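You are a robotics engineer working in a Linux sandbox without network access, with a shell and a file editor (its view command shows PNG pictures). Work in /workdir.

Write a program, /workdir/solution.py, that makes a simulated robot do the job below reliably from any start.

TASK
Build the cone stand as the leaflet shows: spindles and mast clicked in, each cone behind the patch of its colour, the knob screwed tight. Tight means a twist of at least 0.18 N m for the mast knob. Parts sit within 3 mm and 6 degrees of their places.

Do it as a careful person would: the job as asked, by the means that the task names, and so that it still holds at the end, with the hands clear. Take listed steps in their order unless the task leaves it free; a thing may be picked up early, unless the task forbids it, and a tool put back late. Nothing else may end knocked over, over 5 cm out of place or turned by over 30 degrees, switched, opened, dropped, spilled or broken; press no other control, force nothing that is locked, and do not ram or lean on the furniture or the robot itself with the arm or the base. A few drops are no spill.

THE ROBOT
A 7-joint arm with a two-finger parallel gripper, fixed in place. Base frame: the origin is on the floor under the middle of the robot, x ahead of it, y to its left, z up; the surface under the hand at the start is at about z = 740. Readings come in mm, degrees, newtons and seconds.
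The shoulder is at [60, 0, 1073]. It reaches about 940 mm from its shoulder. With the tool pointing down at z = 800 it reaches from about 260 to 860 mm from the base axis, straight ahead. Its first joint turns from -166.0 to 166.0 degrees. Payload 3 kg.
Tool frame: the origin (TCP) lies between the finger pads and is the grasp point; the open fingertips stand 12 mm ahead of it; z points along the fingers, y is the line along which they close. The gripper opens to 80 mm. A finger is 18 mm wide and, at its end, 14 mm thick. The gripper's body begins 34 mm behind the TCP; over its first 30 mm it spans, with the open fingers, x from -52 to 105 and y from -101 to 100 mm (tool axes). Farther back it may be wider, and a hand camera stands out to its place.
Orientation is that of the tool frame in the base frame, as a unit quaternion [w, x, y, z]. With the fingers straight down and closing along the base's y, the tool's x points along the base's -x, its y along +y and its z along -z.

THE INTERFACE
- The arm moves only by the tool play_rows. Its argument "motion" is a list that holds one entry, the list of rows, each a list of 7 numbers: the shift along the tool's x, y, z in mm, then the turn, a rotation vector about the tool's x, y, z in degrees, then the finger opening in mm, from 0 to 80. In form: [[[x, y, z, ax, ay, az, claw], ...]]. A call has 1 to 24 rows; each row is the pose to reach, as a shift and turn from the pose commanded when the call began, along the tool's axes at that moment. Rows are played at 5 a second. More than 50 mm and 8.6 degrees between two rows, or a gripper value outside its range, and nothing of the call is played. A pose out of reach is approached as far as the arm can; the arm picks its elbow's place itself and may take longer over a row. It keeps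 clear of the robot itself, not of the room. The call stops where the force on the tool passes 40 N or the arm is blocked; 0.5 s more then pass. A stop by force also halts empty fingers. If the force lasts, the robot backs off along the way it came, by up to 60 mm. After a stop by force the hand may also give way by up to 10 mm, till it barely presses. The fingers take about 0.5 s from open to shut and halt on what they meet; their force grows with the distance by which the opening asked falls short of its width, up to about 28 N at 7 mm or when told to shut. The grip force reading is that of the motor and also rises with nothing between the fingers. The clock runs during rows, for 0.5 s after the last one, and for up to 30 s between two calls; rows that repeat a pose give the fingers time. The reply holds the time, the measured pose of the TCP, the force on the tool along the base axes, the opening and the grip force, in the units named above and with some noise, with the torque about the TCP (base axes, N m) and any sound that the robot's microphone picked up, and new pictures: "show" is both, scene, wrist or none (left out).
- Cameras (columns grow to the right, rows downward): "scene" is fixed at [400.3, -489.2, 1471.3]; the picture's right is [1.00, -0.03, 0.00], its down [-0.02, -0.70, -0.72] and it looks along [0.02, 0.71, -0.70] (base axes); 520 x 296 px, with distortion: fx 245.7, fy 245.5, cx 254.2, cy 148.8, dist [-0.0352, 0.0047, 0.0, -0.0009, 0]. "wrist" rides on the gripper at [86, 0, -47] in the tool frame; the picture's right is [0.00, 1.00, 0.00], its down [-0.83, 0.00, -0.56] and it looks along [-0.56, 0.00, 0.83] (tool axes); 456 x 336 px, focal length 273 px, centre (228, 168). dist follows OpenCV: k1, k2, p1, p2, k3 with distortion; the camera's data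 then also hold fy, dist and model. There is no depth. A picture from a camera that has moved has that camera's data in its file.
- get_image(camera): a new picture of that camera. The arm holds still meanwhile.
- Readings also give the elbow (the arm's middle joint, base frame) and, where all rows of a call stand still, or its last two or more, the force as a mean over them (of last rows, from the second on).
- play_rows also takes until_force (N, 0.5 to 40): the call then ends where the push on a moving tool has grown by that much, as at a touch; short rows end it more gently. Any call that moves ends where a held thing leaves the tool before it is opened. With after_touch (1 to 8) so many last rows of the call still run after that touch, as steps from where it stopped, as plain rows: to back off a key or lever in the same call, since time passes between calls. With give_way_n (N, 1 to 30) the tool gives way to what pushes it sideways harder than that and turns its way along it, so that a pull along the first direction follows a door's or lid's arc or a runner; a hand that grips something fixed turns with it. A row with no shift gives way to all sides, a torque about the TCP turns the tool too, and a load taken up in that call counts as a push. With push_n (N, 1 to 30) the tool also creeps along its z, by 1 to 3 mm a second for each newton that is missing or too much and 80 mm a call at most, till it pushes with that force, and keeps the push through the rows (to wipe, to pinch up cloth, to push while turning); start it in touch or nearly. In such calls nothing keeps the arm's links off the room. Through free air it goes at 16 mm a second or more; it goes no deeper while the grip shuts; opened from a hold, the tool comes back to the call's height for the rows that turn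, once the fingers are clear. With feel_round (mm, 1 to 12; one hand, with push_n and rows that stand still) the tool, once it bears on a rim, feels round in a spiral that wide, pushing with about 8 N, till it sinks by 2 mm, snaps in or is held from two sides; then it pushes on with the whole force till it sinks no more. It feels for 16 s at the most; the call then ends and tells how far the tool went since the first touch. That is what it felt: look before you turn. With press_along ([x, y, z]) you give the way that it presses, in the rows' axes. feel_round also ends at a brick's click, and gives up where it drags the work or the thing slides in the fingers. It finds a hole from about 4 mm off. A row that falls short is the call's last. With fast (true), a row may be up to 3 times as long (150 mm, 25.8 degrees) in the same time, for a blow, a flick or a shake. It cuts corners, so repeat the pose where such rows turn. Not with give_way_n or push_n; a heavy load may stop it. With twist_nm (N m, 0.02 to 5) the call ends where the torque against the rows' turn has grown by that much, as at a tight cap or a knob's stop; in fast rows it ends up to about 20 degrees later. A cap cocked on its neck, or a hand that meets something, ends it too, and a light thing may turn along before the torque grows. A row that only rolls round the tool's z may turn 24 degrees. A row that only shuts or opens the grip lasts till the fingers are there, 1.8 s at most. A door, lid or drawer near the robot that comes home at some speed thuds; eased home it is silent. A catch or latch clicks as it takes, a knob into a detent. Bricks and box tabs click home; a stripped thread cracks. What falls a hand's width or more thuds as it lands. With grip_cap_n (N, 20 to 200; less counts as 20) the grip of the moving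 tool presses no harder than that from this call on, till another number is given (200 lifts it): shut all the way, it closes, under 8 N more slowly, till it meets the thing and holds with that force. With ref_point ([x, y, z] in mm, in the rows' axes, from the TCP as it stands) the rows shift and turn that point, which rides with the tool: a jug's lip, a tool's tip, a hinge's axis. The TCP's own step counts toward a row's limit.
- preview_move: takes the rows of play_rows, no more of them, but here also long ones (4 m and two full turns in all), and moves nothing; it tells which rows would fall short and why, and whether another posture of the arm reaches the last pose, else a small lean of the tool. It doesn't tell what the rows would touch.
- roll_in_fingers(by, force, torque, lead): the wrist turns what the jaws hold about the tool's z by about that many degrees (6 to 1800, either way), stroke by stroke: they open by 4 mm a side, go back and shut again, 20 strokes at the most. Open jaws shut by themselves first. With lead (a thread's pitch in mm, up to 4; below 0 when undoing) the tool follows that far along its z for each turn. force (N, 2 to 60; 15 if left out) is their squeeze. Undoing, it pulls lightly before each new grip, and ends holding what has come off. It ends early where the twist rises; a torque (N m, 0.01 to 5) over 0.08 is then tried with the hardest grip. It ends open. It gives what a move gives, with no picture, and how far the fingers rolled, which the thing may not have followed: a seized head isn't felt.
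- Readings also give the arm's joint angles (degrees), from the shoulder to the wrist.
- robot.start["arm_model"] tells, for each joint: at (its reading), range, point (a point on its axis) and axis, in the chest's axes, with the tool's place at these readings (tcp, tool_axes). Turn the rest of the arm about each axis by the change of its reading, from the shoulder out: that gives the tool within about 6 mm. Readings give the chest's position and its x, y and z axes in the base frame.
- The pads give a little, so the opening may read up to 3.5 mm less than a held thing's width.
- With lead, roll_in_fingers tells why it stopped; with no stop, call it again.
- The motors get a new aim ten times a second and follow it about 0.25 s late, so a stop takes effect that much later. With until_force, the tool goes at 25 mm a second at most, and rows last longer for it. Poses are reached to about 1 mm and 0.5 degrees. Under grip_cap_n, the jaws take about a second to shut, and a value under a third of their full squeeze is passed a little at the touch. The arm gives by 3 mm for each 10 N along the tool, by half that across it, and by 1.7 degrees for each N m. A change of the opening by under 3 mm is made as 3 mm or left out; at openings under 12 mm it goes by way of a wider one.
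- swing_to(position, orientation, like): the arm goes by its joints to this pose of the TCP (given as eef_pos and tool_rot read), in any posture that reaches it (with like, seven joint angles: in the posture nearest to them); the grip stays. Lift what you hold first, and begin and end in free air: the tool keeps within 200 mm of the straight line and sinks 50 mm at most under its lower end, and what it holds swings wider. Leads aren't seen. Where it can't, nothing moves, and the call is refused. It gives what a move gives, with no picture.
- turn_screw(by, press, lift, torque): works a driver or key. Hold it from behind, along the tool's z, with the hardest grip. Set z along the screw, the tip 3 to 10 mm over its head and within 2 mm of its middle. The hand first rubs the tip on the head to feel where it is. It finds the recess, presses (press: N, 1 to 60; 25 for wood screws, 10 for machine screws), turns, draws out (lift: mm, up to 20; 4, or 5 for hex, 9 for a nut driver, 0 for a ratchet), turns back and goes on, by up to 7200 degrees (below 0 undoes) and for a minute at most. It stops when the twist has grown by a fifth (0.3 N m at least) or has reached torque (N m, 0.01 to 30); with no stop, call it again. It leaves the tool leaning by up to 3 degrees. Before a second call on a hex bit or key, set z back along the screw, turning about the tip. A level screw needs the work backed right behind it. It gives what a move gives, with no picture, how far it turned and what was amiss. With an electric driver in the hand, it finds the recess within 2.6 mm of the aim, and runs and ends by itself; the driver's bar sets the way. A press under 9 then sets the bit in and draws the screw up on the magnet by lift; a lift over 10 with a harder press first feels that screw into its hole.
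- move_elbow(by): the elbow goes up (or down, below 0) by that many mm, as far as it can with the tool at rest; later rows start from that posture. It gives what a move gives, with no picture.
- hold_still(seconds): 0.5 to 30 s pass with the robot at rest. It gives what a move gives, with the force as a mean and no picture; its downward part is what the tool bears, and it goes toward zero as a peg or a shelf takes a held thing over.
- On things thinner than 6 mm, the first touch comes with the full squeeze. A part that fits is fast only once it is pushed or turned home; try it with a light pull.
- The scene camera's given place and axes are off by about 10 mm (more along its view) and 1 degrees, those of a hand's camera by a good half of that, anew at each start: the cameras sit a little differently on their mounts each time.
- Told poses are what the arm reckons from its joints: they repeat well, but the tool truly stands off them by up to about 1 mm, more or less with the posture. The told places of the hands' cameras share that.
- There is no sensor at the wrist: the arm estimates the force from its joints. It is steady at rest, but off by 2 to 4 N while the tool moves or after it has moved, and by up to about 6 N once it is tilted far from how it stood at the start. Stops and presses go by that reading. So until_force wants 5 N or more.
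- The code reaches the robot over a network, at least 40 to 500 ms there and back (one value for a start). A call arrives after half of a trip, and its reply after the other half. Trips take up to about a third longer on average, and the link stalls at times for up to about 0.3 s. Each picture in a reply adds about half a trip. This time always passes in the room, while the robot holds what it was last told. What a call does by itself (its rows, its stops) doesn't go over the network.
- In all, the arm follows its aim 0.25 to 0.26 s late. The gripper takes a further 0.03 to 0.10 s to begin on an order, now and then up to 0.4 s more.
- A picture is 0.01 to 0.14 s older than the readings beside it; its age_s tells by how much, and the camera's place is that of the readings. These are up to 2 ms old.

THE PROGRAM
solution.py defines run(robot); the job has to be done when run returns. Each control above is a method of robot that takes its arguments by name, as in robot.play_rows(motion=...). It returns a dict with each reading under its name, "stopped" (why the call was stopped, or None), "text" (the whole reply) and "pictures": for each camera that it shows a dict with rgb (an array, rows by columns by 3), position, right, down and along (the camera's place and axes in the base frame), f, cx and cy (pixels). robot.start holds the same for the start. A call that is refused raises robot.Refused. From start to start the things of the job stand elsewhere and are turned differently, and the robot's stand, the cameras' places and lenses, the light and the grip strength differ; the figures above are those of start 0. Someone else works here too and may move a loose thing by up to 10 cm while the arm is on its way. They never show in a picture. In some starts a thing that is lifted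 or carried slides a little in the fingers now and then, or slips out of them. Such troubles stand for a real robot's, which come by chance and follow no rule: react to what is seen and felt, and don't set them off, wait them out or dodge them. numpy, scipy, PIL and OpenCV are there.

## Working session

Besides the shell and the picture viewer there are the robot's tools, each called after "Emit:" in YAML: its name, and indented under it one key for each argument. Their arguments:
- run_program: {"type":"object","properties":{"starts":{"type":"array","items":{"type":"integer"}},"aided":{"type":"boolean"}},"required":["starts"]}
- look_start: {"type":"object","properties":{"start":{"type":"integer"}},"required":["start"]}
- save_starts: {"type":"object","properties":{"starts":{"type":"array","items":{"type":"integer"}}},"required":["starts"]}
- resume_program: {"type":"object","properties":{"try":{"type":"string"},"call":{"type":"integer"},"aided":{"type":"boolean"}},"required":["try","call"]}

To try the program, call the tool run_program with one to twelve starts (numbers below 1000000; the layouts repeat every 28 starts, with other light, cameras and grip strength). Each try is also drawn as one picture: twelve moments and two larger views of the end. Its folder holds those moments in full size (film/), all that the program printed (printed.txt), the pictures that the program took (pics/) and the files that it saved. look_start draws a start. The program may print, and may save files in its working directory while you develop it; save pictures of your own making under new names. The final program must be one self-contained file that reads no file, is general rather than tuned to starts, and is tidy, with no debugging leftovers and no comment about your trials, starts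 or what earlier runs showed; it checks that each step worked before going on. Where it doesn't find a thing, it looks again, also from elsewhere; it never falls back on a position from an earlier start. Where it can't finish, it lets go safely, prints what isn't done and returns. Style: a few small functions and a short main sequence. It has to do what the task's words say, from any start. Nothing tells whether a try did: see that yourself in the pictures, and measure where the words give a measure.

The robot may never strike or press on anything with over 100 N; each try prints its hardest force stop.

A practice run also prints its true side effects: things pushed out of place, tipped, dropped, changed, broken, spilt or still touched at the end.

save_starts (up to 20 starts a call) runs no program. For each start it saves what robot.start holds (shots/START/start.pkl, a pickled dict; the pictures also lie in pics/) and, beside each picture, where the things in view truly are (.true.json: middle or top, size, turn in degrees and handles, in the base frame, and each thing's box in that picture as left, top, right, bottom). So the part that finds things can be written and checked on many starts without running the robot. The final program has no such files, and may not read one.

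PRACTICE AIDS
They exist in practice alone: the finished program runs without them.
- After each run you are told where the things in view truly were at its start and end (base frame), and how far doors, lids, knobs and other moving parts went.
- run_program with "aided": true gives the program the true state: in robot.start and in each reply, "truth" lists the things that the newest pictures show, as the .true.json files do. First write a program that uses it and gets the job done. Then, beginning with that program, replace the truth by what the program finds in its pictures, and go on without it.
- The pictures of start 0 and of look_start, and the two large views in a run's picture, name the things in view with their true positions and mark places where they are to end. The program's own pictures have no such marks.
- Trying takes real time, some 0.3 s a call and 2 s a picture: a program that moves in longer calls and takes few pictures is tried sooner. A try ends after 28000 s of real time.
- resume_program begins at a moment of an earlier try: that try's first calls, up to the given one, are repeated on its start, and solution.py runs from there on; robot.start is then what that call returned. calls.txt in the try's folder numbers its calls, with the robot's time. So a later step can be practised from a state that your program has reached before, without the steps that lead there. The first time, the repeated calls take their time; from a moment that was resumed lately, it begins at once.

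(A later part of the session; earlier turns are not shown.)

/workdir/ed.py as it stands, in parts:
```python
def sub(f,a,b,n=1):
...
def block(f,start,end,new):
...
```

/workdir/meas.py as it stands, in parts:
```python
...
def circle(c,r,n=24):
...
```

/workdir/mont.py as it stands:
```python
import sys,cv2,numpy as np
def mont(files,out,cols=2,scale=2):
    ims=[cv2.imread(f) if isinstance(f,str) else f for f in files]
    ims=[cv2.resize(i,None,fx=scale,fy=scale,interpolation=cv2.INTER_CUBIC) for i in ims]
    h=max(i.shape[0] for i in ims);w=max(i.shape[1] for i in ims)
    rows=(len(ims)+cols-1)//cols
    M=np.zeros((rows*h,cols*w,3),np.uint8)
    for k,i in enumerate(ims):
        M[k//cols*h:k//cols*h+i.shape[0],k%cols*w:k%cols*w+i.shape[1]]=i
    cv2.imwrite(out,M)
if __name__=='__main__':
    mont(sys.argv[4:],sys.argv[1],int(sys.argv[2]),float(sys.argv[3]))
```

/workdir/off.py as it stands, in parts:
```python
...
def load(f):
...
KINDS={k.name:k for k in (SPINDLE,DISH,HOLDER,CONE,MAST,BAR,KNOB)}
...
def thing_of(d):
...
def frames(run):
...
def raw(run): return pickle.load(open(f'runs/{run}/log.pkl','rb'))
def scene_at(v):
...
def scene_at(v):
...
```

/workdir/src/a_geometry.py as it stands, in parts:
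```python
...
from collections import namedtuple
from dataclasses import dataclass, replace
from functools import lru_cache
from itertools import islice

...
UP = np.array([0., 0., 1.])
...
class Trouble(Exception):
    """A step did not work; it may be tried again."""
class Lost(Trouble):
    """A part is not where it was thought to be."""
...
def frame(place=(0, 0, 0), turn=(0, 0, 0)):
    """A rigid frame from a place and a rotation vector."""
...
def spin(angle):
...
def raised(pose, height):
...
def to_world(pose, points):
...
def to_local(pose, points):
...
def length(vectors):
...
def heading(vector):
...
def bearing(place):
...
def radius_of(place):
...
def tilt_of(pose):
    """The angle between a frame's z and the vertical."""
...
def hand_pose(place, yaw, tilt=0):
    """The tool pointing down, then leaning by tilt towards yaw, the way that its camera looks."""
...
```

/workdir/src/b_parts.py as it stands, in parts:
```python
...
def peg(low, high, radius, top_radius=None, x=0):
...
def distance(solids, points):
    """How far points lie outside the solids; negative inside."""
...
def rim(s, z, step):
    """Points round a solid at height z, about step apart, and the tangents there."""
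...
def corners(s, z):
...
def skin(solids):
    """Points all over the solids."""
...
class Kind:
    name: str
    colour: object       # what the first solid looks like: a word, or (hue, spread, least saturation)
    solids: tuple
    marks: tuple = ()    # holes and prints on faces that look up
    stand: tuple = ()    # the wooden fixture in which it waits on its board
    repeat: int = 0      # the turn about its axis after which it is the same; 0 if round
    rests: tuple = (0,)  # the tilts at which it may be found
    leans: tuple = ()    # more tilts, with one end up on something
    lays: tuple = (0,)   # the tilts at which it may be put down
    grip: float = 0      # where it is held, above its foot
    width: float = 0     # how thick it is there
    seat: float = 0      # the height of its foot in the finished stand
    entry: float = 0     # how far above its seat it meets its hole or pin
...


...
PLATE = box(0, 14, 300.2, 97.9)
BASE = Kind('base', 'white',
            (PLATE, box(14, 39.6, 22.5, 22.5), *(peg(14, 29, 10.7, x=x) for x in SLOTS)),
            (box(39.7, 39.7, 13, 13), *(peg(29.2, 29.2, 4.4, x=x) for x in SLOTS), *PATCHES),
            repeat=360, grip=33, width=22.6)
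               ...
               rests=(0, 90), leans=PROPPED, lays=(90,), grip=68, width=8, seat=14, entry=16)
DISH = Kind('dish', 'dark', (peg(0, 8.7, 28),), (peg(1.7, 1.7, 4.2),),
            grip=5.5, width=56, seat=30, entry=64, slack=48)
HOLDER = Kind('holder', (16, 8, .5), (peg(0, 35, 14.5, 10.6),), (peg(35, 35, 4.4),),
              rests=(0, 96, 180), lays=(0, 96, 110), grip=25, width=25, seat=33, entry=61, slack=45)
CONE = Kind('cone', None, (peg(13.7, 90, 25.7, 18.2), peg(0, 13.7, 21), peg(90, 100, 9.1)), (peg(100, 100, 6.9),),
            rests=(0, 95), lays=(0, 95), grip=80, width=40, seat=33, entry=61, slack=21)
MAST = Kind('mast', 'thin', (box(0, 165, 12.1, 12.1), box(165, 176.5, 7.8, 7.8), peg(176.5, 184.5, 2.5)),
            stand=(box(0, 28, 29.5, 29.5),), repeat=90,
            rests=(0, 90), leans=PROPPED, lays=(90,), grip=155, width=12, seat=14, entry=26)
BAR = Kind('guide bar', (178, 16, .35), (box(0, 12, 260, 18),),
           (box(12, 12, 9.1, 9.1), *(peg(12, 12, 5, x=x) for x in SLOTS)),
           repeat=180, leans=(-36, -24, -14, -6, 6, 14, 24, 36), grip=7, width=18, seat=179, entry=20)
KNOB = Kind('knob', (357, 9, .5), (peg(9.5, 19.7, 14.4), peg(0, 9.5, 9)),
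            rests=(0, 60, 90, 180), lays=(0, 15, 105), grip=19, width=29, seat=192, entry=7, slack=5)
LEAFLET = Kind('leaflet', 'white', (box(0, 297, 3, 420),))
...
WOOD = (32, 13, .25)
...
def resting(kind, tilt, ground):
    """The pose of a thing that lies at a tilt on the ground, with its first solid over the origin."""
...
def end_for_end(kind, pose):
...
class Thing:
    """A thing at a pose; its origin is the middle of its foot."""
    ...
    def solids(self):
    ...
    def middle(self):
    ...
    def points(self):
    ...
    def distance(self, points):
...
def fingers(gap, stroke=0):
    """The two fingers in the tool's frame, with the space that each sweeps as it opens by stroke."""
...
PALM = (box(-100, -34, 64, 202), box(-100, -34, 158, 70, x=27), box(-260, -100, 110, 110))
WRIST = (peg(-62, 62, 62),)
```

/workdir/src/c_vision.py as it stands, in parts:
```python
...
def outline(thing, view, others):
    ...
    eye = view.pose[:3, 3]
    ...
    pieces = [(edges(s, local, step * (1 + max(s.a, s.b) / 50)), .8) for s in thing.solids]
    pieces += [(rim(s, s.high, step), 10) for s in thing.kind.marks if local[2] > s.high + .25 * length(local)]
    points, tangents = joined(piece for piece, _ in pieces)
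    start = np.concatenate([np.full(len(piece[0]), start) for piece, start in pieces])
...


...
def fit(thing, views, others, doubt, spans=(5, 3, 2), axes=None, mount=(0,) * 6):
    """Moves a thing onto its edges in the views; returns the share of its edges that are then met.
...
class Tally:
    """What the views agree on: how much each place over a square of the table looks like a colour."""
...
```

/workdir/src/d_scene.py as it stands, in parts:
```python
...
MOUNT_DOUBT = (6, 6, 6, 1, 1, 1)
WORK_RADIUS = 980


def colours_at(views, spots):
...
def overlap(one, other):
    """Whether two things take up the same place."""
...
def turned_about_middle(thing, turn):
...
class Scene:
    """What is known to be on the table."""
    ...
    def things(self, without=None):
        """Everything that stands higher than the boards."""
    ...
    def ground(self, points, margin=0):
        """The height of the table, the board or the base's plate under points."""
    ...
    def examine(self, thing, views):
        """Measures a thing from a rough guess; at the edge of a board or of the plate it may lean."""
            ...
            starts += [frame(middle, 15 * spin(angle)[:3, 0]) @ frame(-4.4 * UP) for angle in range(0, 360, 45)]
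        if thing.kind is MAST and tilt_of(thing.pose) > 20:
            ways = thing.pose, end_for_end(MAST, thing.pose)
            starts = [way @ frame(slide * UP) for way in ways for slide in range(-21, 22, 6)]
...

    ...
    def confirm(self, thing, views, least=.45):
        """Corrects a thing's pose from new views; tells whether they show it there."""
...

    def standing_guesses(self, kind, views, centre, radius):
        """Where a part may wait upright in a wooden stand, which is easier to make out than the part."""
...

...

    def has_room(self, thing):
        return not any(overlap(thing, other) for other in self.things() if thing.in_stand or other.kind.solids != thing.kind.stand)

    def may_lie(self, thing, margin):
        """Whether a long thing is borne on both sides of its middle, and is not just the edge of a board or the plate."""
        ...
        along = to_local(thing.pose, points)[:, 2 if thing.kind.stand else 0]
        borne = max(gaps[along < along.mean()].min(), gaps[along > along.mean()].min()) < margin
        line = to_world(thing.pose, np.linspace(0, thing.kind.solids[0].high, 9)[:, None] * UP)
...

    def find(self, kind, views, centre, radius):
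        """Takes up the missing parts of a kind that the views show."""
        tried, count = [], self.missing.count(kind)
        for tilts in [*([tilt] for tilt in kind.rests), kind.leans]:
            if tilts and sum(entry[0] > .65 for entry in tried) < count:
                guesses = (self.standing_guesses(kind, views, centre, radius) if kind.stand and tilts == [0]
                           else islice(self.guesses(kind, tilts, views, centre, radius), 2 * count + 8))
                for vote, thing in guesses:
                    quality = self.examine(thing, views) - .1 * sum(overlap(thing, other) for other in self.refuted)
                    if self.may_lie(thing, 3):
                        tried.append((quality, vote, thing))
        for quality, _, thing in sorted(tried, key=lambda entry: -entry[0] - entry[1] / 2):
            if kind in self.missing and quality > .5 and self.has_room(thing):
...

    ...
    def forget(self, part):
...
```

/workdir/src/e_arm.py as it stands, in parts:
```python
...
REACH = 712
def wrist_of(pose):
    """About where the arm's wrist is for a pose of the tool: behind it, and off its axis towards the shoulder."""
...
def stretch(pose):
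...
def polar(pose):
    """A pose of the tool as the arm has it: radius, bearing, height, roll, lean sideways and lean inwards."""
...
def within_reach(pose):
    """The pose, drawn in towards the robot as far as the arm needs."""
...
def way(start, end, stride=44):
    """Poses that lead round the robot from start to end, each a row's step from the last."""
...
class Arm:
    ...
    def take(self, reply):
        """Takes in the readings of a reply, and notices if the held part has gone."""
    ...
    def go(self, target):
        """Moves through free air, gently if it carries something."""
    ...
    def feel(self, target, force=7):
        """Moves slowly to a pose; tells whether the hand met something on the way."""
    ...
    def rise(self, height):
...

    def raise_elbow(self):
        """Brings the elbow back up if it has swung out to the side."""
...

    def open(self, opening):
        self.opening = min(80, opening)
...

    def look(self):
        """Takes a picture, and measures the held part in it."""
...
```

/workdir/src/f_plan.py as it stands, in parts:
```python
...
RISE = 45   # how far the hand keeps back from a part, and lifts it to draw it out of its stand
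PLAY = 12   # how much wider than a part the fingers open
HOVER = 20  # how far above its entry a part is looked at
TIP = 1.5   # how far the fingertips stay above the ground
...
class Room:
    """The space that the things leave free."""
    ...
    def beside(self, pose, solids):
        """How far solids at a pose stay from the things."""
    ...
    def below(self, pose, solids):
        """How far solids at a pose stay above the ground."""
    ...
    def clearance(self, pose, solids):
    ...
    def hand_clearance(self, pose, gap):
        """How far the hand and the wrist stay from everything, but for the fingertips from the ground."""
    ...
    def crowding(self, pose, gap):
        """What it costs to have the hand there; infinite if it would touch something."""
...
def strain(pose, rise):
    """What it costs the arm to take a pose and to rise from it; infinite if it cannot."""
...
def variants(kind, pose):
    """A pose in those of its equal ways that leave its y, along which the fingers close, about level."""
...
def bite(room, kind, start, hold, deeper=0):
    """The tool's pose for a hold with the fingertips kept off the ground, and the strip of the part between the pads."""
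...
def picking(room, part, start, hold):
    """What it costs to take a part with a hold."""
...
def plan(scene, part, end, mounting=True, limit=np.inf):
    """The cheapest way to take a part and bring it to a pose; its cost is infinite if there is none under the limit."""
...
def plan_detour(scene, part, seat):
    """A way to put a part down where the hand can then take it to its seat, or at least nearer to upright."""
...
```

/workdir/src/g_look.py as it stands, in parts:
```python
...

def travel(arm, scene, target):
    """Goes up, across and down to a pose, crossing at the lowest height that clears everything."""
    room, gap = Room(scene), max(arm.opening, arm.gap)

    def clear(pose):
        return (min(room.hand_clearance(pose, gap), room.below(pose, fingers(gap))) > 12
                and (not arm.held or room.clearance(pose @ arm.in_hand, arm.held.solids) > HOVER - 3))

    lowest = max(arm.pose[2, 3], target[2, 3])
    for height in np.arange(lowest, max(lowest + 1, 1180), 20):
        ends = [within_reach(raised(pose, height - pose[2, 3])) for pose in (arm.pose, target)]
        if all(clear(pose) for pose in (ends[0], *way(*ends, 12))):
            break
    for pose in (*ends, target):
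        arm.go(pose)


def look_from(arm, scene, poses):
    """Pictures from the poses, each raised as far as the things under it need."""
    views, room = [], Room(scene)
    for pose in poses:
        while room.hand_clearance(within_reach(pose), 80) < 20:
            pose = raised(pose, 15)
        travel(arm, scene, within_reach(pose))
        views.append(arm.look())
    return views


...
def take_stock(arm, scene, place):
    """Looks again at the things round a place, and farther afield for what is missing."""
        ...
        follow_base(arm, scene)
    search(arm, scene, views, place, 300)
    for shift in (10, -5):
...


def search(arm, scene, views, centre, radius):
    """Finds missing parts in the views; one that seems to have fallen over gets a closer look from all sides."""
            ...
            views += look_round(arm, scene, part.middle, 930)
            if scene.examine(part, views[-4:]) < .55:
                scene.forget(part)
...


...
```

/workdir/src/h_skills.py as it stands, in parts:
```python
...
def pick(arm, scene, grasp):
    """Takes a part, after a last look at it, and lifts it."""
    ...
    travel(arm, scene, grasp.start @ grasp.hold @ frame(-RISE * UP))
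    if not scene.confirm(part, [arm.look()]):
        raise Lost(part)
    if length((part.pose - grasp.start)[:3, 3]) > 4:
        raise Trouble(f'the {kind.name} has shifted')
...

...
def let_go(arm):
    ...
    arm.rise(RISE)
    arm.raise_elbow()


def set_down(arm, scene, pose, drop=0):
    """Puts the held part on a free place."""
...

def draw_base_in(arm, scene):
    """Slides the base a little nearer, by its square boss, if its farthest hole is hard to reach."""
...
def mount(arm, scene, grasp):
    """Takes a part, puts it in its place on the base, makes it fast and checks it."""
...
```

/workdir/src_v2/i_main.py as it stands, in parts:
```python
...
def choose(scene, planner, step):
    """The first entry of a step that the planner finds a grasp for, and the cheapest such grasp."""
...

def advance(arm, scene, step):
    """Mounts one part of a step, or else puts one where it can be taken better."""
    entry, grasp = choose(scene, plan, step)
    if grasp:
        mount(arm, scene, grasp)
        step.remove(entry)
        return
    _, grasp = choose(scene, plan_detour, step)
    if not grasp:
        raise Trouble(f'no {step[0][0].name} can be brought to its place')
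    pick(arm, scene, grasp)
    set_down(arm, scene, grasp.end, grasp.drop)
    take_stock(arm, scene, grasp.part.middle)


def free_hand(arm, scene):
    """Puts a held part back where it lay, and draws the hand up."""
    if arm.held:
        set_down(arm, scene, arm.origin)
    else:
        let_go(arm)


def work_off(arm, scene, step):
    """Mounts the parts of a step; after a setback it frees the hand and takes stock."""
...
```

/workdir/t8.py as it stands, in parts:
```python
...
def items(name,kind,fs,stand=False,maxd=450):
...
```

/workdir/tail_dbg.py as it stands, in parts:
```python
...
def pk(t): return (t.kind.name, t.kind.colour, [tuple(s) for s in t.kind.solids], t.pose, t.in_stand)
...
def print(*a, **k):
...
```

```bash
cd /workdir && python3 - <<'E'
from off import *
L=raw('018_start12')
for k in list(range(0,21,1))+list(range(29,58,2)): d=L[k]; p=polar(d['tool']); print(k,np.round(d['joints'][:4]).astype(int),np.round(p[[0,1,3]]).astype(int),end=' | ' if k%3!=2 else '\n')
E
echo; for s in 4 6 10 13 15; do echo "== $s"; ./evq.sh 018_start$s 120 | head -42; done
```

```text
0 [  7   9 -29 115] [665 -21 180] | 1 [ 18   8 -14 115] [665   4 180] | 2 [ -8  27 -30  98] [745 -35 180]
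3 [  5  26 -22  98] [744 -15 180] | 4 [ 20  25 -16  98] [745   5 180] | 5 [33 24 -8 98] [745  25 180]
6 [48 24 -3 98] [745  45 180] | 7 [62 24  4 98] [745  65 180] | 8 [ 66  -5  -1 123] [475  65   0]
9 [ 55  -5  -9 123] [475  45   0] | 10 [ 44  -5 -18 123] [475  25   0] | 11 [ 33  -6 -27 123] [475   5   0]
12 [ 21  -6 -35 123] [475 -15   0] | 13 [ 15  -7 -48 123] [475 -35   0] | 14 [ 33   0 -18 126] [530  15 -60]
15 [ 32   0 -16 126] [530  15  20] | 16 [ 30   0 -15 126] [529  15 100] | 17 [ 29   0 -14 126] [530  15 180]
18 [ 28  10 -13 130] [533  15 180] | 19 [ 37  10 -22 130] [533  15 100] | 20 [ 43  10 -28 130] [532  15  20]
29 [ 36   3 -20 125] [541  17 -60]
31 [ 30   3 -13 125] [540  17 100] | 33 [ -2  26 -26  98] [744 -25 180] | 35 [ 26  24 -13  98] [744  15 180]
37 [54 24  1 98] [746  55 180] | 39 [ 73  -5   2 123] [475  75   0] | 41 [ 50  -5 -15 123] [475  35   0]
43 [ 28  -6 -32 123] [475  -5   0] | 45 [-15  27 -29  98] [745 -40 180] | 47 [ 14  25 -16  98] [745   0 180]
49 [42 24 -2 98] [744  40 180] | 51 [ 60  -5   0 124] [474  60   0] | 53 [ 38  -5 -18 123] [475  20   0]
55 [ 16  -6 -35 123] [475 -20   0] | 57 [ 54  29  -5 110] [626  50  38] | 
== 4
[70] FORCED DROP [645.6 516.9 920.3]
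[71] ## the spindle is not where it was.
[83] find spindle #25 ['[744.5 631.8 744.2] T90 ']
[94] close spindle #29 q0.57 [745.9 632.2 744.3] T90
[148] FORCED DROP [542.8 593.8 880.4]
[149] ## the spindle is not where it was.
[161] find spindle #40 ['[514.9 637.3 786.6] T0 true[ 1.1 -1.3 1.4] T0']
[184] ## no spindle can be brought to its place.
[195] ## no spindle can be brought to its place.
[282] ## GAVE UP [('spindle', -118)]
[437] FORCED DROP [723.9 337.5 955. ]
[438] ## the cone is not where it was.
[450] find cone #101 ['[751.8 170.2 760.6] T93 true[-0.8 -1.2 1.4] T95']
[461] close cone #105 q0.62 [750.9 171.2 762.7] T95
[482] CONE at[750.9 171.2 762.7] T95>0 c12.9 lean20/75 r686/30>722/117 d0
[519] FORCED DROP [ 880. 234. 1036.2]
[520] ## the mast is not where it was.
[532] find mast #117 [] MISSING
[569] find mast #129 ['[588.5 754.9 738.6] T90 ']
[580] close mast #133 q0.54 [571.4 769.8 738.4] T91
[580] find mast #133 ['[653.7 705.3 740.5] T89 ']
[589] close mast #137 q0.56 [665.8 698.7 738.1] T90
[589] ## no mast can be brought to its place.
[604] find mast #141 ['[652.1 709.2 740.5] T88 ']
[616] close mast #145 q0.60 [631.1 728.5 736.7] T91
[616] ## no mast can be brought to its place.
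[629] find mast #149 [] MISSING
[664] find mast #161 ['[659.3 704.4 739.5] T89 ']
[674] close mast #165 q0.57 [680.2 694. 736.6] T89
[688] find mast #169 ['[663. 700.8 741.3] T88 ']
[698] close mast #173 q0.62 [632.3 728.4 736.6] T91
[710] find mast #177 ['[657.6 706.8 738.8] T89 ']
[721] close mast #181 q0.58 [678.7 695.6 736.7] T90
[761] find mast #193 ['[660.4 703.8 739.6] T88 ']
[771] close mast #197 q0.60 [664.4 704.7 737.4] T88
[817] find mast #213 ['[642.1 714.6 742.7] T88 ']
[828] close mast #217 q0.54 [648.2 715.3 737.5] T89
[945] find mast #257 ['[654.6 702.5 749.7] T90 ']
[954] close mast #261 q0.58 [644.2 720.1 745.9] T92
[954] ## GAVE UP [('mast', 0)]
[956] ## Stopped: too many setbacks. Not done: spindle, mast, guide bar, knob
== 6
[118] FORCED DROP [533.8 547.5 881.4]
[119] ## the spindle is not where it was.
[131] find spindle #31 ['[553.2 545.8 745.8] T80 true[-0.2 1.2 2.2] T96']
[141] close spindle #35 q0.66 [552.9 545.6 746.2] T80
[164] SPINDLE at[552.9 545.6 746.2] T80>90 c13.7 lean10/0 r735/78>711/6 d0
[194] SPINDLE at[413.4 615.2 753.4] T90>0 c9.7 lean10/80 r682/7>634/101 d0
[324] FORCED DROP [573.3 529.8 879.2]
[325] ## the holder is not where it was.
[336] find holder #70 ['[536.5 523.7 753.3] T96 true[-1.5 0.3 -1.3] T95']
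[346] close holder #74 q0.85 [535.7 523.3 753.2] T96
[407] ## no holder can be brought to its place.
[420] ## no holder can be brought to its place.
[523] ## GAVE UP [('holder', -118)]
[537] FORCED DROP [741.3 265.8 954.2]
[538] ## the cone is not where it was.
[549] find cone #124 ['[754.2 228. 798.8] T0 true[-0.2 1. -0.8] T0']
[625] FORCED DROP [ 828.4 309.3 1055.3]
[626] ## the mast is not where it was.
[638] find mast #138 ['[871.6 283.8 841. ] T0 ']
[675] FORCED DROP [849.9 139.6 975.4]
[676] ## the guide bar is not where it was.
[687] find guide bar #146 ['[865.8 108.5 755. ] T0 true[ 0.2 0.5 -1. ] T0']
[715] FORCED DROP [694. 136. 978.6]
[716] ## the knob is not where it was.
[728] find knob #154 ['[781.2 211.5 763.7] T56 ']
[738] close knob #158 q0.88 [782. 212.2 761.2] T51
[738] ## no knob can be brought to its place.
[751] ## no knob can be brought to its place.
[853] ## GAVE UP [('knob', 0)]
[855] ## Stopped: too many setbacks. Not done: holder, knob
== 10
[73] FORCED DROP [577. 445. 922.6]
[74] ## the spindle is not where it was.
[85] find spindle #26 ['[612.3 437.6 744.7] T90 true[-0.3 1.4 -0.7] T90']
[95] close spindle #30 q0.68 [612.4 437.6 744.6] T90
[107] FORCED DROP [533.4 432.1 921.8]
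[108] ## the spindle is not where it was.
[121] find spindle #35 ['[494.5 448.5 786.5] T1 true[-41.5 38.5 1.5] T0']
[187] ## no spindle can be brought to its place.
[199] ## no spindle can be brought to its place.
[292] ## GAVE UP [('spindle', -118)]
[315] push 8 {'feel_round': 3} [ 1.1 1.3 -49.2] F after [-0.7, 0.0, 0.2] clicked False
[374] FORCED DROP [395.6 494. 879.4]
[375] ## the holder is not where it was.
[387] find holder #90 ['[357.1 500.7 766.2] T0 true[-0.1 0.3 -1.2] T0']
[526] FORCED DROP [ 750.1 140.3 1056.3]
[527] ## the mast is not where it was.
[539] find mast #113 [] MISSING
[573] find mast #125 ['[120.6 355. 747.3] T90 ']
[583] close mast #129 q0.48 [112.2 362.6 742.5] T90
[583] find mast #129 [] MISSING
[620] ## no mast can be brought to its place.
[666] find mast #157 ['[242.5 31.5 742.8] T89 ']
[675] close mast #161 q0.14 [248.7 9.9 742.5] T90
[711] ## no mast can be brought to its place.
[1368] ## GAVE UP [('mast', 0)]
[1371] ## Stopped: too many setbacks. Not done: spindle, mast, guide bar, knob
== 13
[117] FORCED DROP [555.8 390. 861.6]
[118] ## the spindle is not where it was.
[129] find spindle #31 ['[525.8 423.6 785.7] T1 true[-85.8 74.4 2.3] T0']
[162] FORCED DROP [538. 401.5 878.5]
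[163] ## the spindle is not where it was.
[175] find spindle #39 ['[524.7 424.2 788.6] T0 ']
[200] peck (0, 1) 1.6
[327] FORCED DROP [602.4 320.8 879.3]
[328] ## the holder is not where it was.
[340] find holder #62 ['[629.4 415.5 753.2] T96 true[-0.4 0.5 -1.2] T95']
[353] close holder #66 q0.81 [629.1 415.7 753.2] T96
[397] ## no holder can be brought to its place.
[409] ## no holder can be brought to its place.
[511] ## GAVE UP [('holder', -118)]
[595] FORCED DROP [ 819.7 128.7 1055.1]
[596] ## the mast is not where it was.
[608] find mast #122 ['[823.5 204.4 746.5] T90 ']
[620] close mast #126 q0.84 [833.7 189.8 746.7] T90
[620] ## no mast can be brought to its place.
[632] ## no mast can be brought to its place.
[734] ## GAVE UP [('mast', 0)]
[736] ## Stopped: too many setbacks. Not done: holder, mast, guide bar, knob
== 15
[92] FORCED DROP [538.1 406.4 922.6]
[93] ## the spindle is not where it was.
[104] find spindle #28 ['[587.3 425.8 745.2] T90 true[-0.3 0.2 -1.2] T90']
[114] close spindle #32 q0.69 [587.5 425.7 745.2] T90
[126] FORCED DROP [691.5 123.5 924.5]
[141] ## the spindle is not where it was.
[155] find spindle #42 [] MISSING
[193] find spindle #54 ['[667. 111.3 759.2] T90 true[ 1. -0.3 -1.2] T90']
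[203] close spindle #58 q0.70 [667.5 111.2 759.2] T90
[225] SPINDLE at[587.5 425.7 745.2] T90>0 c16.0 lean0/90 r686/108>562/-97 d0
[260] ## no spindle can be brought to its place.
[272] ## no spindle can be brought to its place.
[364] ## GAVE UP [('spindle', 118)]
[524] FORCED DROP [701.4 100.4 935.6]
[525] ## the cone is not where it was.
[537] find cone #127 [] MISSING
[568] find cone #139 [] MISSING
[623] ## no cone can be brought to its place.
[706] ## no cone can be brought to its place.
[817] ## the arm does not get there.
[825] ## the arm does not get there.
[865] ## GAVE UP [('cone', -48)]
[873] ## Stopped: the arm does not get there. Not done: spindle, cone, mast, guide bar, knob
```

```bash
cd /workdir && cat > shw.py <<'E'
from off import *
# shw.py cols scale run:idx ...
ims=[];C={}
for a in sys.argv[3:]:
    r,k=a.split(':'); r=r if '_' in r else '018_start'+r
    if r not in C: C={r:raw(r)}
    im=C[r][int(k)]['pic']['rgb'][:,:,::-1].copy(); cv2.putText(im,a[-7:],(4,16),0,.6,(0,0,255),2); ims.append(im)
mont(ims,'v/a.png',int(sys.argv[1]),float(sys.argv[2]))
E
python3 shw.py 3 0.95 4:116 10:112 6:73 13:65 6:157 10:29 15:57 12:31 13:125 15:126 5:50 4:28
```

```text
(no output)
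```

View /workdir/v/a.png

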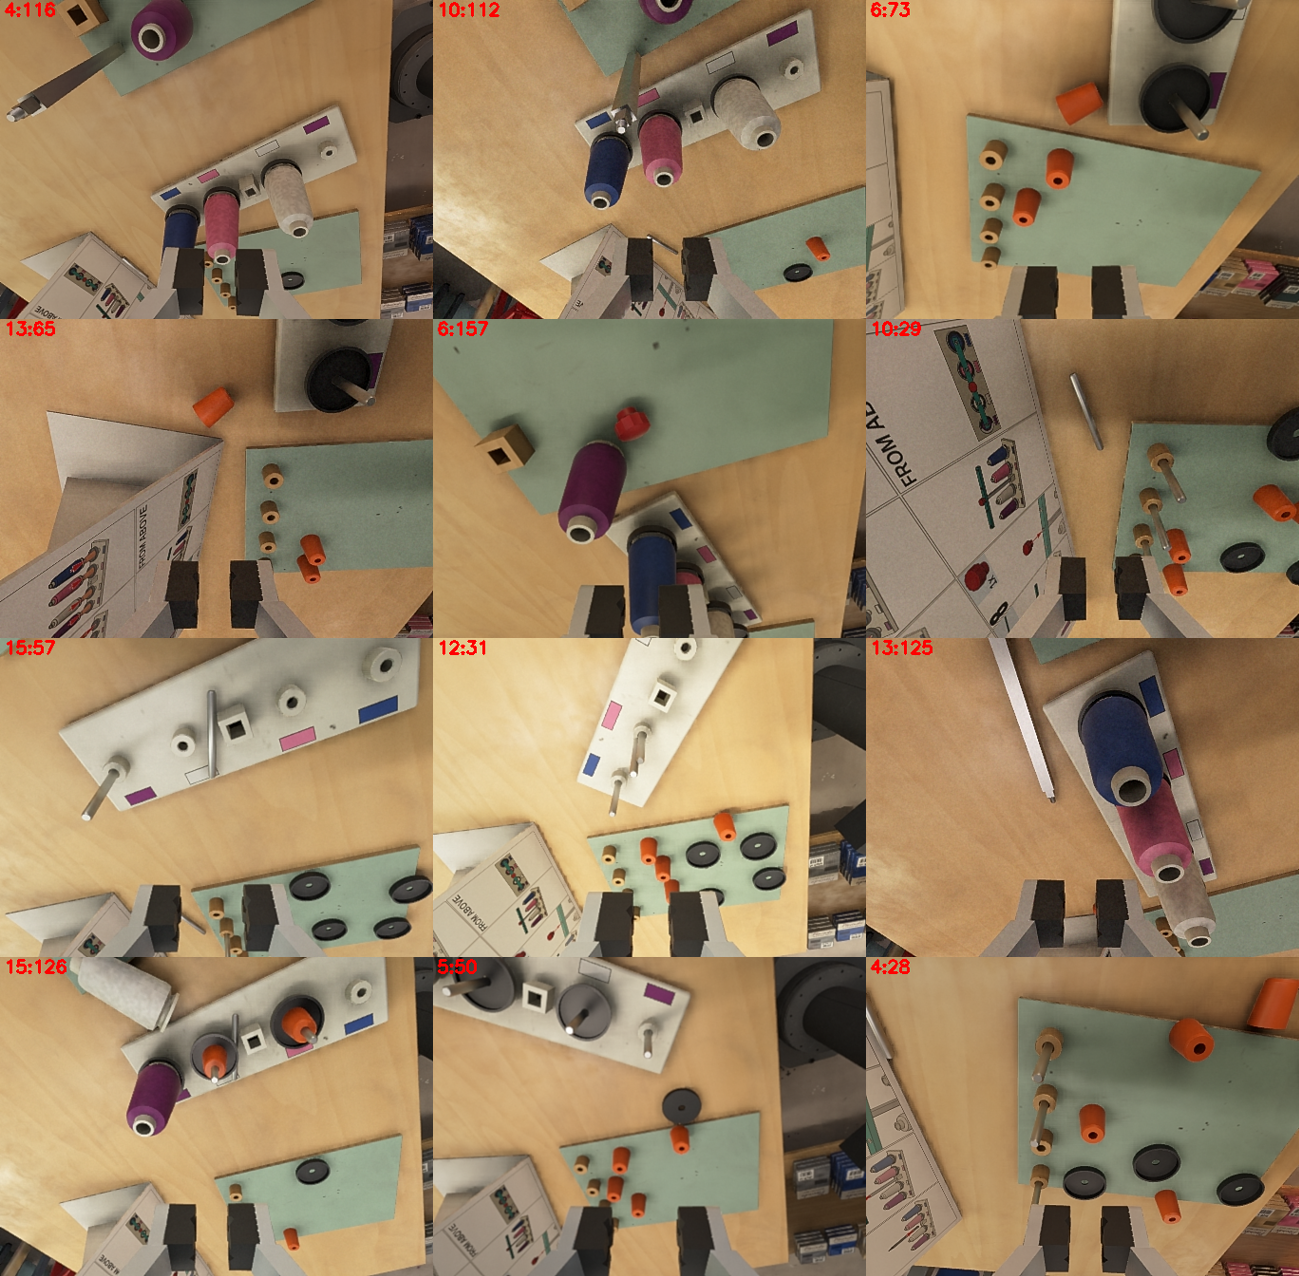

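```bash
cd /workdir && cat >> off.py <<'E'
def proper(t):
    k=KINDS.get(t.kind.name)
    if k is CONE: t.kind=replace(CONE,colour=t.kind.colour)
    elif k and len(t.kind.solids)==len(k.solids) and abs(t.kind.solids[0].high-k.solids[0].high)<1: t.kind=k
    elif k: t.kind=replace(k,solids=k.stand)
    return t
def case(run,k,name,near):
    v=frames(run if '_' in run else '018_start'+run)[k]; sc=scene_at(v); T=[proper(t) for t in v.things[1:]]
    part=min((t for t in T if t.kind.name==name),key=lambda t:length(t.middle[:2]-near)); sc.fixed=[t for t in T if t is not part]; sc.loose=[part]
    return sc,part
CASES={'h6':('6',90,'holder',(536,523),-118),'h13':('13',82,'holder',(629,415),-118),'s10':('10',48,'spindle',(612,437),-118),'s15':('15',70,'spindle',(667,111),118),
 'm13':('13',128,'mast',(833,190),0),'k6':('6',160,'knob',(782,212),0),'s4':('4',48,'spindle',(746,632),-118)}
E
cat > t25.py <<'E'
from off import *
import pickle,os
if not os.path.exists('cases.pkl'):
    D={}
    for n,c in CASES.items():
        sc,p=case(*c[:4]); pk=lambda t:(t.kind.name,t.kind.colour,[tuple(s) for s in t.kind.solids],t.pose,t.in_stand)
        D[n]=dict(base=sc.base.pose,boards=[pk(t) for t in sc.boards],fixed=[pk(t) for t in sc.fixed],part=pk(p),x=c[4])
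    pickle.dump(D,open('cases.pkl','wb'))
def get(n):
    d=pickle.load(open('cases.pkl','rb'))[n]; sc=Scene(); sc.base=Thing(BASE,d['base']); sc.table=d['base'][2,3]; sc.boards=[thing_of(t) for t in d['boards']]
    sc.fixed=[proper(thing_of(t)) for t in d['fixed']]; p=proper(thing_of(d['part'])); sc.loose=[p]; return sc,p,sc.base.pose@frame((d['x'],0,p.kind.seat))
if __name__=='__main__':
  for n in sys.argv[1:] or CASES:
    sc,p,seat=get(n); kind=p.kind; room=Room(sc,p); print('==',n,p.middle,f'T{tilt_of(p.pose):.0f} r{radius_of(p.middle):.0f}',sorted([(round(float(t.distance(p.points()).min())),t.kind.name) for t in sc.things(p)+sc.boards])[:4])
    best=[]
    for z in np.linspace(8,kind.grip,5):
      for st in variants(kind,p.pose):
        for tilt in range(-180,180,5):
            hold=hand_pose((0,0,z),0,tilt); pose=st@hold
            if 180-tilt_of(pose)>65: continue
            pose,strip=bite(room,kind,st,hold); g=kind.width+PLAY
            c=[room.clearance(pose,PALM)-2,room.clearance(frame(wrist_of(pose)),WRIST)-2,room.beside(pose,fingers(g)),strip-2,(REACH-stretch(raised(pose,RISE)))/3]
            best.append((min(c),z,180-tilt_of(pose),np.round(c,1),picking(room,p,st,hold),polar(pose)[3]))
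    for b in sorted(best,key=lambda b:-b[0])[:2]: print(f'   z{b[1]:.0f} lean{b[2]:.0f} palm/wrist/fing/strip/reach',b[3],f'cost {b[4]:.1f} roll {b[5]:.0f}')
E
OMP_NUM_THREADS=1 python3 t25.py
```

```text
== h6 [535.99 523.35 753.19] T96 r707 [(5, 'base'), (15, 'board'), (27, 'dish'), (51, 'spindle')]
   z8 lean4 palm/wrist/fing/strip/reach [16.6 28.  30.  15.2 23.6] cost inf roll 215
   z8 lean1 palm/wrist/fing/strip/reach [14.  28.  30.  14.5 28.3] cost inf roll 215
== h13 [629.51 415.35 753.13] T96 r705 [(15, 'leaflet'), (35, 'board'), (41, 'base'), (64, 'dish')]
   z25 lean6 palm/wrist/fing/strip/reach [-2.9 28.  20.7 15.  36.6] cost inf roll 48
   z25 lean1 palm/wrist/fing/strip/reach [-3.  28.  22.1 15.  32.9] cost inf roll 48
== s10 [612.41 437.85 744.58] T90 r705 [(19, 'leaflet'), (23, 'board'), (44, 'spindle'), (69, 'spindle')]
   z68 lean30 palm/wrist/fing/strip/reach [-16.   28.   10.    0.8  46.8] cost inf roll 118
   z68 lean25 palm/wrist/fing/strip/reach [-16.   28.   10.    1.   45.5] cost inf roll 118
== s15 [667.5  111.19 759.22] T90 r618 [(0, 'base'), (17, 'spindle'), (57, 'spindle'), (82, 'spindle')]
   z68 lean55 palm/wrist/fing/strip/reach [ 3.2 28.   1.1  0.8 57.9] cost inf roll 99
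   z68 lean50 palm/wrist/fing/strip/reach [ 0.5 28.   0.6  0.8 59.3] cost inf roll 99
== m13 [833.7  189.84 746.66] T90 r797 [(10, 'base'), (12, 'board'), (25, 'mast'), (40, 'dish')]
   z155 lean25 palm/wrist/fing/strip/reach [-3.1  5.9 20.4 -2.   1.4] cost inf roll 117
   z155 lean20 palm/wrist/fing/strip/reach [-4.4 13.1 22.7 -2.  -0.2] cost inf roll -63
== k6 [782.   212.21 761.19] T51 r753 [(-1, 'board'), (12, 'cone'), (79, 'base'), (86, 'mast')]
   z11 lean29 palm/wrist/fing/strip/reach [-10.7  28.   -5.    8.2 -10.6] cost inf roll 133
   z11 lean29 palm/wrist/fing/strip/reach [-10.7  28.   -5.    8.2 -10.6] cost inf roll -47
== s4 [745.9  632.18 744.28] T90 r933 [(114, 'board'), (135, 'spindle'), (140, 'spindle'), (151, 'base')]
   z68 lean40 palm/wrist/fing/strip/reach [  7.5  28.   30.    0.2 -36.2] cost inf roll 105
   z68 lean40 palm/wrist/fing/strip/reach [-27.2  28.   30.    0.2 -36.2] cost inf roll -75
```

```bash
cd /workdir && cp -r src src_v3a && python3 - <<'E'
from ed import *
# ---- parts
sub('b_parts.py',"marks: tuple = ()    # holes and prints on faces that look up","marks: tuple = ()    # holes and prints on faces that look up, or at height 0 down")
sub('b_parts.py',"""(peg(1.7, 1.7, 4.2),),
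            grip=5.5,""","""(peg(1.7, 1.7, 4.2), peg(0, 0, 4.2)),
            lays=(0, 70), grip=5.5,""")
sub('b_parts.py',"(peg(35, 35, 4.4),),","(peg(35, 35, 4.4), peg(0, 0, 4.4)),")
sub('b_parts.py',"rests=(0, 60, 90, 180)","rests=(0, 52, 90, 180)")
sub('c_vision.py',"for s in thing.kind.marks if local[2] > s.high + .25 * length(local)]","for s in thing.kind.marks\n               if (local[2] - s.high if s.high else -local[2]) > .25 * length(local)]")
# ---- scene
sub('d_scene.py',"""        if thing.kind is MAST and tilt_of(thing.pose) > 20:
            ways""","""        elif thing.kind is MAST and tilt_of(thing.pose) < 20:
            starts = [thing.pose @ spin(turn) for turn in (0, 30, 60)]
        elif thing.kind is MAST:
            ways""")
block('d_scene.py','    def standing_guesses','    def has_room','''    def lies_reversed(self, part, views):
        """Turns a part end for end if the views show it better so."""
        others, both = self.things(part), [Thing(part.kind, pose) for pose in (part.pose, end_for_end(part.kind, part.pose))]
        as_thought, turned = (fit(thing, views, others, (3, 3, 1, 1, 1, 2), (8, 5, 3, 2)) for thing in both)
        if turned > as_thought + .06:
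            part.pose = both[1].pose
        return turned > as_thought + .06

    def standing_guesses(self, kind, views, centre, radius):
        """Where a part may wait upright in a wooden stand, which is easier to make out than the part."""
        for stand in self.fixed:
            if stand.kind.solids == kind.stand:
                yield .5, Thing(kind, stand.pose)
        for vote, pose in Tally(views, WOOD, centre, radius).guesses(kind.stand[0], [frame((self.table + 7) * UP)], 34):
            thing = Thing(kind, pose, in_stand=True)
            if self.ground(thing.middle) > self.table and self.has_room(thing):
                yield vote, thing

    def guesses(self, kind, tilts, views, centre, radius):
        """Where a loose part may lie at one of the tilts, with the votes for it."""
        grounds = (7,) if not kind.stand else (0, 7, 14) if len(tilts) == 1 else (2, 12)
        lies = [resting(kind, tilt, self.table + ground) for tilt in tilts for ground in grounds]
        tally = Tally(views, kind.colour, centre, radius, self.pieces(kind.colour) if kind.colour in ('thin', 'white') else ())
        for vote, pose in tally.guesses(kind.solids[0], lies, 40):
            thing = Thing(kind, pose)
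            if radius_of(thing.middle) < WORK_RADIUS and self.has_room(thing) and self.may_lie(thing, 9):
                yield vote, thing
                if not kind.stand and 45 < tilts[0] < 180:
                    yield vote, Thing(kind, turned_about_middle(thing, 180 * UP))

    def pieces(self, colour):
        """What is known to be there and might pass for a thing of a colour, as convex pieces."""
        pieces = [to_world(thing.pose, np.r_[rim(s, s.low, 4)[0], rim(s, s.high, 4)[0]])
                  for thing in self.things() for s in thing.solids + thing.kind.marks if s is not PLATE or colour == 'white']
        for slab in (self.base, *self.boards):
            s = slab.solids[0]
            ends = np.array([corners(s._replace(a=s.a + grow, b=s.b + grow), z) for grow in (-2, 2) for z in (s.low, s.high)])
            pieces += [to_world(slab.pose, np.r_[ends[:, k - 1], ends[:, k]]) for k in range(4) if colour == 'thin']
        return pieces

''')
sub('d_scene.py',"borne = max(gaps[along < along.mean()].min(), gaps[along > along.mean()].min()) < margin",
"borne = all(abs(half.min()) < margin for half in (gaps[along < along.mean()], gaps[along > along.mean()]))")
sub('d_scene.py',"if self.may_lie(thing, 3):","if self.may_lie(thing, 4):")
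block('d_scene.py',"        tried, count = [], self.missing.count(kind)","        for quality, _, thing in sorted","""        tried, count = [], self.missing.count(kind)
        ways = [[tilt] for tilt in kind.rests] + [kind.leans] * bool(kind.leans and radius <= NEARBY)
        searches = [islice(self.guesses(kind, tilts, views, centre, radius), 2 * count + 8) for tilts in ways]
        for guesses in [self.standing_guesses(kind, views, centre, radius)] * bool(kind.stand) + searches:
            for vote, thing in guesses if sum(entry[0] > .65 for entry in tried) < count else ():
                quality = self.examine(thing, views) - .1 * sum(overlap(thing, other) for other in self.refuted)
                if self.may_lie(thing, 4):
                    tried.append((quality, vote, thing))
""")
sub('d_scene.py',"WORK_RADIUS = 980\n","WORK_RADIUS = 980\nNEARBY = 300\n")
sub('g_look.py',"search(arm, scene, views, place, 300)","search(arm, scene, views, place, NEARBY)")
sub('g_look.py',"if scene.examine(part, views[-4:]) < .55:","if scene.examine(part, views[-4:]) < .55 or not scene.may_lie(part, 4):")
# ---- travel
block('g_look.py','def travel(','def look_from','''def travel(arm, scene, target):
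    """Goes across to a pose and down; what it carries, it lifts only where and as far as things are in the way."""
    room, gap = Room(scene), max(arm.opening, arm.gap)

    def clear(pose):
        return (min(room.hand_clearance(pose, gap), room.below(pose, fingers(gap))) > 12
                and (not arm.held or room.clearance(pose @ arm.in_hand, arm.held.solids) > HOVER - 3))

    def level(pose, height):
        return within_reach(raised(pose, height - pose[2, 3]))

    arm.mind_elbow()
    stations, height = [arm.pose, *way(arm.pose, target, 12)], arm.pose[2, 3]
    for here, ahead in zip(stations, stations[1:]):
        needed = height if arm.held else max(height, target[2, 3])
        while needed < 1180 and not (clear(level(here, needed)) and clear(level(ahead, needed))):
            needed += 20
        if needed > height:
            arm.go(level(here, height))
            arm.go(level(here, needed))
            height = needed
    arm.go(level(target, height))
    arm.go(target)


''')
block('e_arm.py','    def raise_elbow','    def open(','''    def mind_elbow(self):
        """Brings the elbow back up if it has swung aside, and the shoulder back round if it has turned over."""
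        if abs(self.reply['joint angles'][2]) > 30:
            self.take(self.robot.move_elbow(by=150))
        if abs(self.reply['joint angles'][2]) > 90 and not self.held:
            self.rise(max(0, 1200 - self.pose[2, 3]))
            like = [float(bearing(self.pose[:3, 3])), 15, 0, 100, 0, 65, self.reply['joint angles'][6]]
            self.take(self.robot.swing_to(position=self.reply['eef_pos'], orientation=self.reply['tool_rot'], like=like))

''')
sub('h_skills.py',"    arm.raise_elbow()\n","")
sub('h_skills.py',"""    if not scene.confirm(part, [arm.look()]):
        raise Lost(part)
""","""    views = [arm.look()]
    if (kind is DISH or kind is MAST and tilt_of(part.pose) > 20) and scene.lies_reversed(part, views):
        raise Trouble(f'the {kind.name} lies the other way round')
    if not scene.confirm(part, views):
        raise Lost(part)
""")
# ---- push
open('src/f_plan.py','a').write('''

def openness(scene, room, points):
    """How handy a place is for a part: away from high things, on even ground, within reach and well on the table."""
    middle, slabs = points.mean(0), np.concatenate([slab.points() for slab in (scene.base, *scene.boards)])
    high = room.cloud[room.cloud[:, 2] > middle[2] + 30]
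    inside = cv2.pointPolygonTest(cv2.convexHull(slabs[:, :2].astype(np.float32)), tuple(middle[:2]), True)
    even = np.mean(scene.ground(points, 25) == scene.ground(points, -10))
    return length((high - middle)[:, :2]).min(initial=130) + 50 * even + min(inside, 30) - max(0, abs(radius_of(middle) - 600) - 180)


def landing(room, part, spot, direction, yaw, tilt):
    """The pose in which the shut fingers stand just over the ground behind a spot of a part; None if there is no room."""
    points = part.points()
    for back in range(12, 130, 3):
        pose = hand_pose(spot - back * direction, yaw, tilt)
        pose = raised(pose, TIP + .5 - room.below(pose, fingers(0)))
        if distance(fingers(0) + PALM, to_local(pose, points)).min() > 3:
            touches = distance(fingers(0), to_local(frame(8 * direction) @ pose, points)).min() < -1.5
            return pose if touches and room.crowding(raised(pose, RISE / 2), 0) < np.inf else None


def plan_push(scene, part):
    """Where to put the shut fingers, and how far to move them, to push a part into the open; None if nothing is gained."""
    room, points, best = Room(scene, part), part.points(), (5, None)
    lying = tilt_of(part.pose) > 30 and part.kind is not BAR
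    tight = min(2, room.beside(part.pose, part.solids)) - 2
    for angle in heading(part.pose[:3, 2 if lying else 0]) + np.arange(0, 360, 90 if lying or part.kind is BAR else 45):
        direction, across = spin(angle)[:3, :2].T
        shifts = list(takewhile(lambda shift: room.beside(frame(shift) @ part.pose, part.solids) > tight
                                and (points[:, 2] - scene.ground(points + shift)).min() > -4,
                                np.arange(10, 141, 10)[:, None] * direction))
        gains = [openness(scene, room, points + shift) - openness(scene, room, points) - length(shift) / 10 for shift in shifts]
        for share, yaw, tilt in product((0, -.2, .2, -.35, .35), range(0, 360, 45), (0, 20, -20, 40, -40)):
            if max(gains, default=0) * (1 - abs(share)) - abs(tilt) / 4 > best[0]:
                pose = landing(room, part, points.mean(0) + share * np.ptp(points @ across) * across, direction, angle + yaw, tilt)
                for shift, gain in zip(shifts, gains) if pose is not None else ():
                    ends = pose, frame(shift + 4 * direction) @ pose
                    cost = max(strain(end, RISE) + room.crowding(end, 0) for end in ends)
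                    if cost == np.inf or room.below(ends[1], fingers(0)) < TIP:
                        break
                    best = max(best, (gain * (1 - abs(share)) - 4 * cost, ends), key=lambda option: option[0])
    return best[1]
''')
sub('a_geometry.py',"import islice","import islice, product, takewhile")
sub('h_skills.py',"def draw_base_in",'''def push_aside(arm, scene, start, end):
    """Pushes a part along the ground with the shut fingers."""
    arm.open(0)
    travel(arm, scene, raised(start, RISE))
    if not arm.feel(start):
        arm.feel(end, 12)
    arm.rise(RISE)


def draw_base_in''')
block('i_main.py',"def advance","def free_hand",'''def advance(arm, scene, step):
    """Mounts one part of a step, or else puts or pushes one to where it can be taken better."""
    entry, grasp = choose(scene, plan, step)
    if grasp:
        mount(arm, scene, grasp)
        step.remove(entry)
        return
    _, grasp = choose(scene, plan_detour, step)
    if grasp:
        pick(arm, scene, grasp)
        set_down(arm, scene, grasp.end, grasp.drop)
        take_stock(arm, scene, grasp.part.middle)
        return
    for part in scene.loose:
        push = any(part.kind is kind for kind, _ in step) and not part.in_stand and plan_push(scene, part)
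        if push:
            push_aside(arm, scene, *push)
            scene.forget(part)
            take_stock(arm, scene, arm.pose[:3, 3])
            return
    raise Trouble(f'no {step[0][0].name} can be brought to its place')


''')
sub('i_main.py',"""        free_hand(arm, scene)
""","""        free_hand(arm, scene)
""")
s=open('src/i_main.py').read()
s=s[:s.rindex("        free_hand(arm, scene)")]+"        with suppress(Trouble, robot.Refused):\n            free_hand(arm, scene)\n"
open('src/i_main.py','w').write(s)
sub('a_geometry.py',"from dataclasses","from contextlib import suppress\nfrom dataclasses")
E
cat > t26.py <<'E'
from t25 import *
ims=[]
for n in sys.argv[1:] or CASES:
    sc,p,seat=get(n); o=[]
    im=np.full((300,300,3),255,np.uint8); c=p.middle.copy()
    def pts(P,col):
        for q in P: cv2.circle(im,(int(150-(q[1]-c[1])*.6),int(150-(q[0]-c[0])*.6)),0,col,-1)
    for t in sc.things(p)+sc.boards: P=t.points(); pts(P[P[:,2]<770],(200,200,200)); pts(P[P[:,2]>=770],(90,90,90))
    for it in range(3):
        t0=time.time(); pts(p.points(),[(0,0,255),(0,160,0),(255,0,0)][it])
        g=plan(sc,p,seat)
        if g.cost==np.inf: g=plan_detour(sc,p,seat)
        if g.cost<np.inf: o.append(f'plan {g.cost:.0f} ({time.time()-t0:.0f}s)'); break
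        t0=time.time(); e=plan_push(sc,p)
        if not e: o.append('NO PUSH'); break
        d=(e[1]-e[0])[:3,3]; o.append(f'push {d[:2].round()} lean{180-tilt_of(e[0]):.0f} roll{polar(e[0])[3]:.0f} ({time.time()-t0:.0f}s)'); pts(to_world(e[0],skin(fingers(0)[::2])),(255,0,255))
        p.pose=frame(d*(1-4/length(d)))@p.pose; P=p.points(); p.pose=raised(p.pose,-(P[:,2]-sc.ground(P)).min())
    print(n,o,flush=True); cv2.putText(im,n,(4,16),0,.6,(0,0,0),2); ims.append(im)
mont(ims,'v/a.png',4,1)
E
OMP_NUM_THREADS=1 timeout 560 python3 t26.py
```

```text
h6 ['NO PUSH']
h13 ['NO PUSH']
s10 ['NO PUSH']
s15 ['NO PUSH']
m13 ['NO PUSH']
k6 ['NO PUSH']
s4 ['NO PUSH']
```

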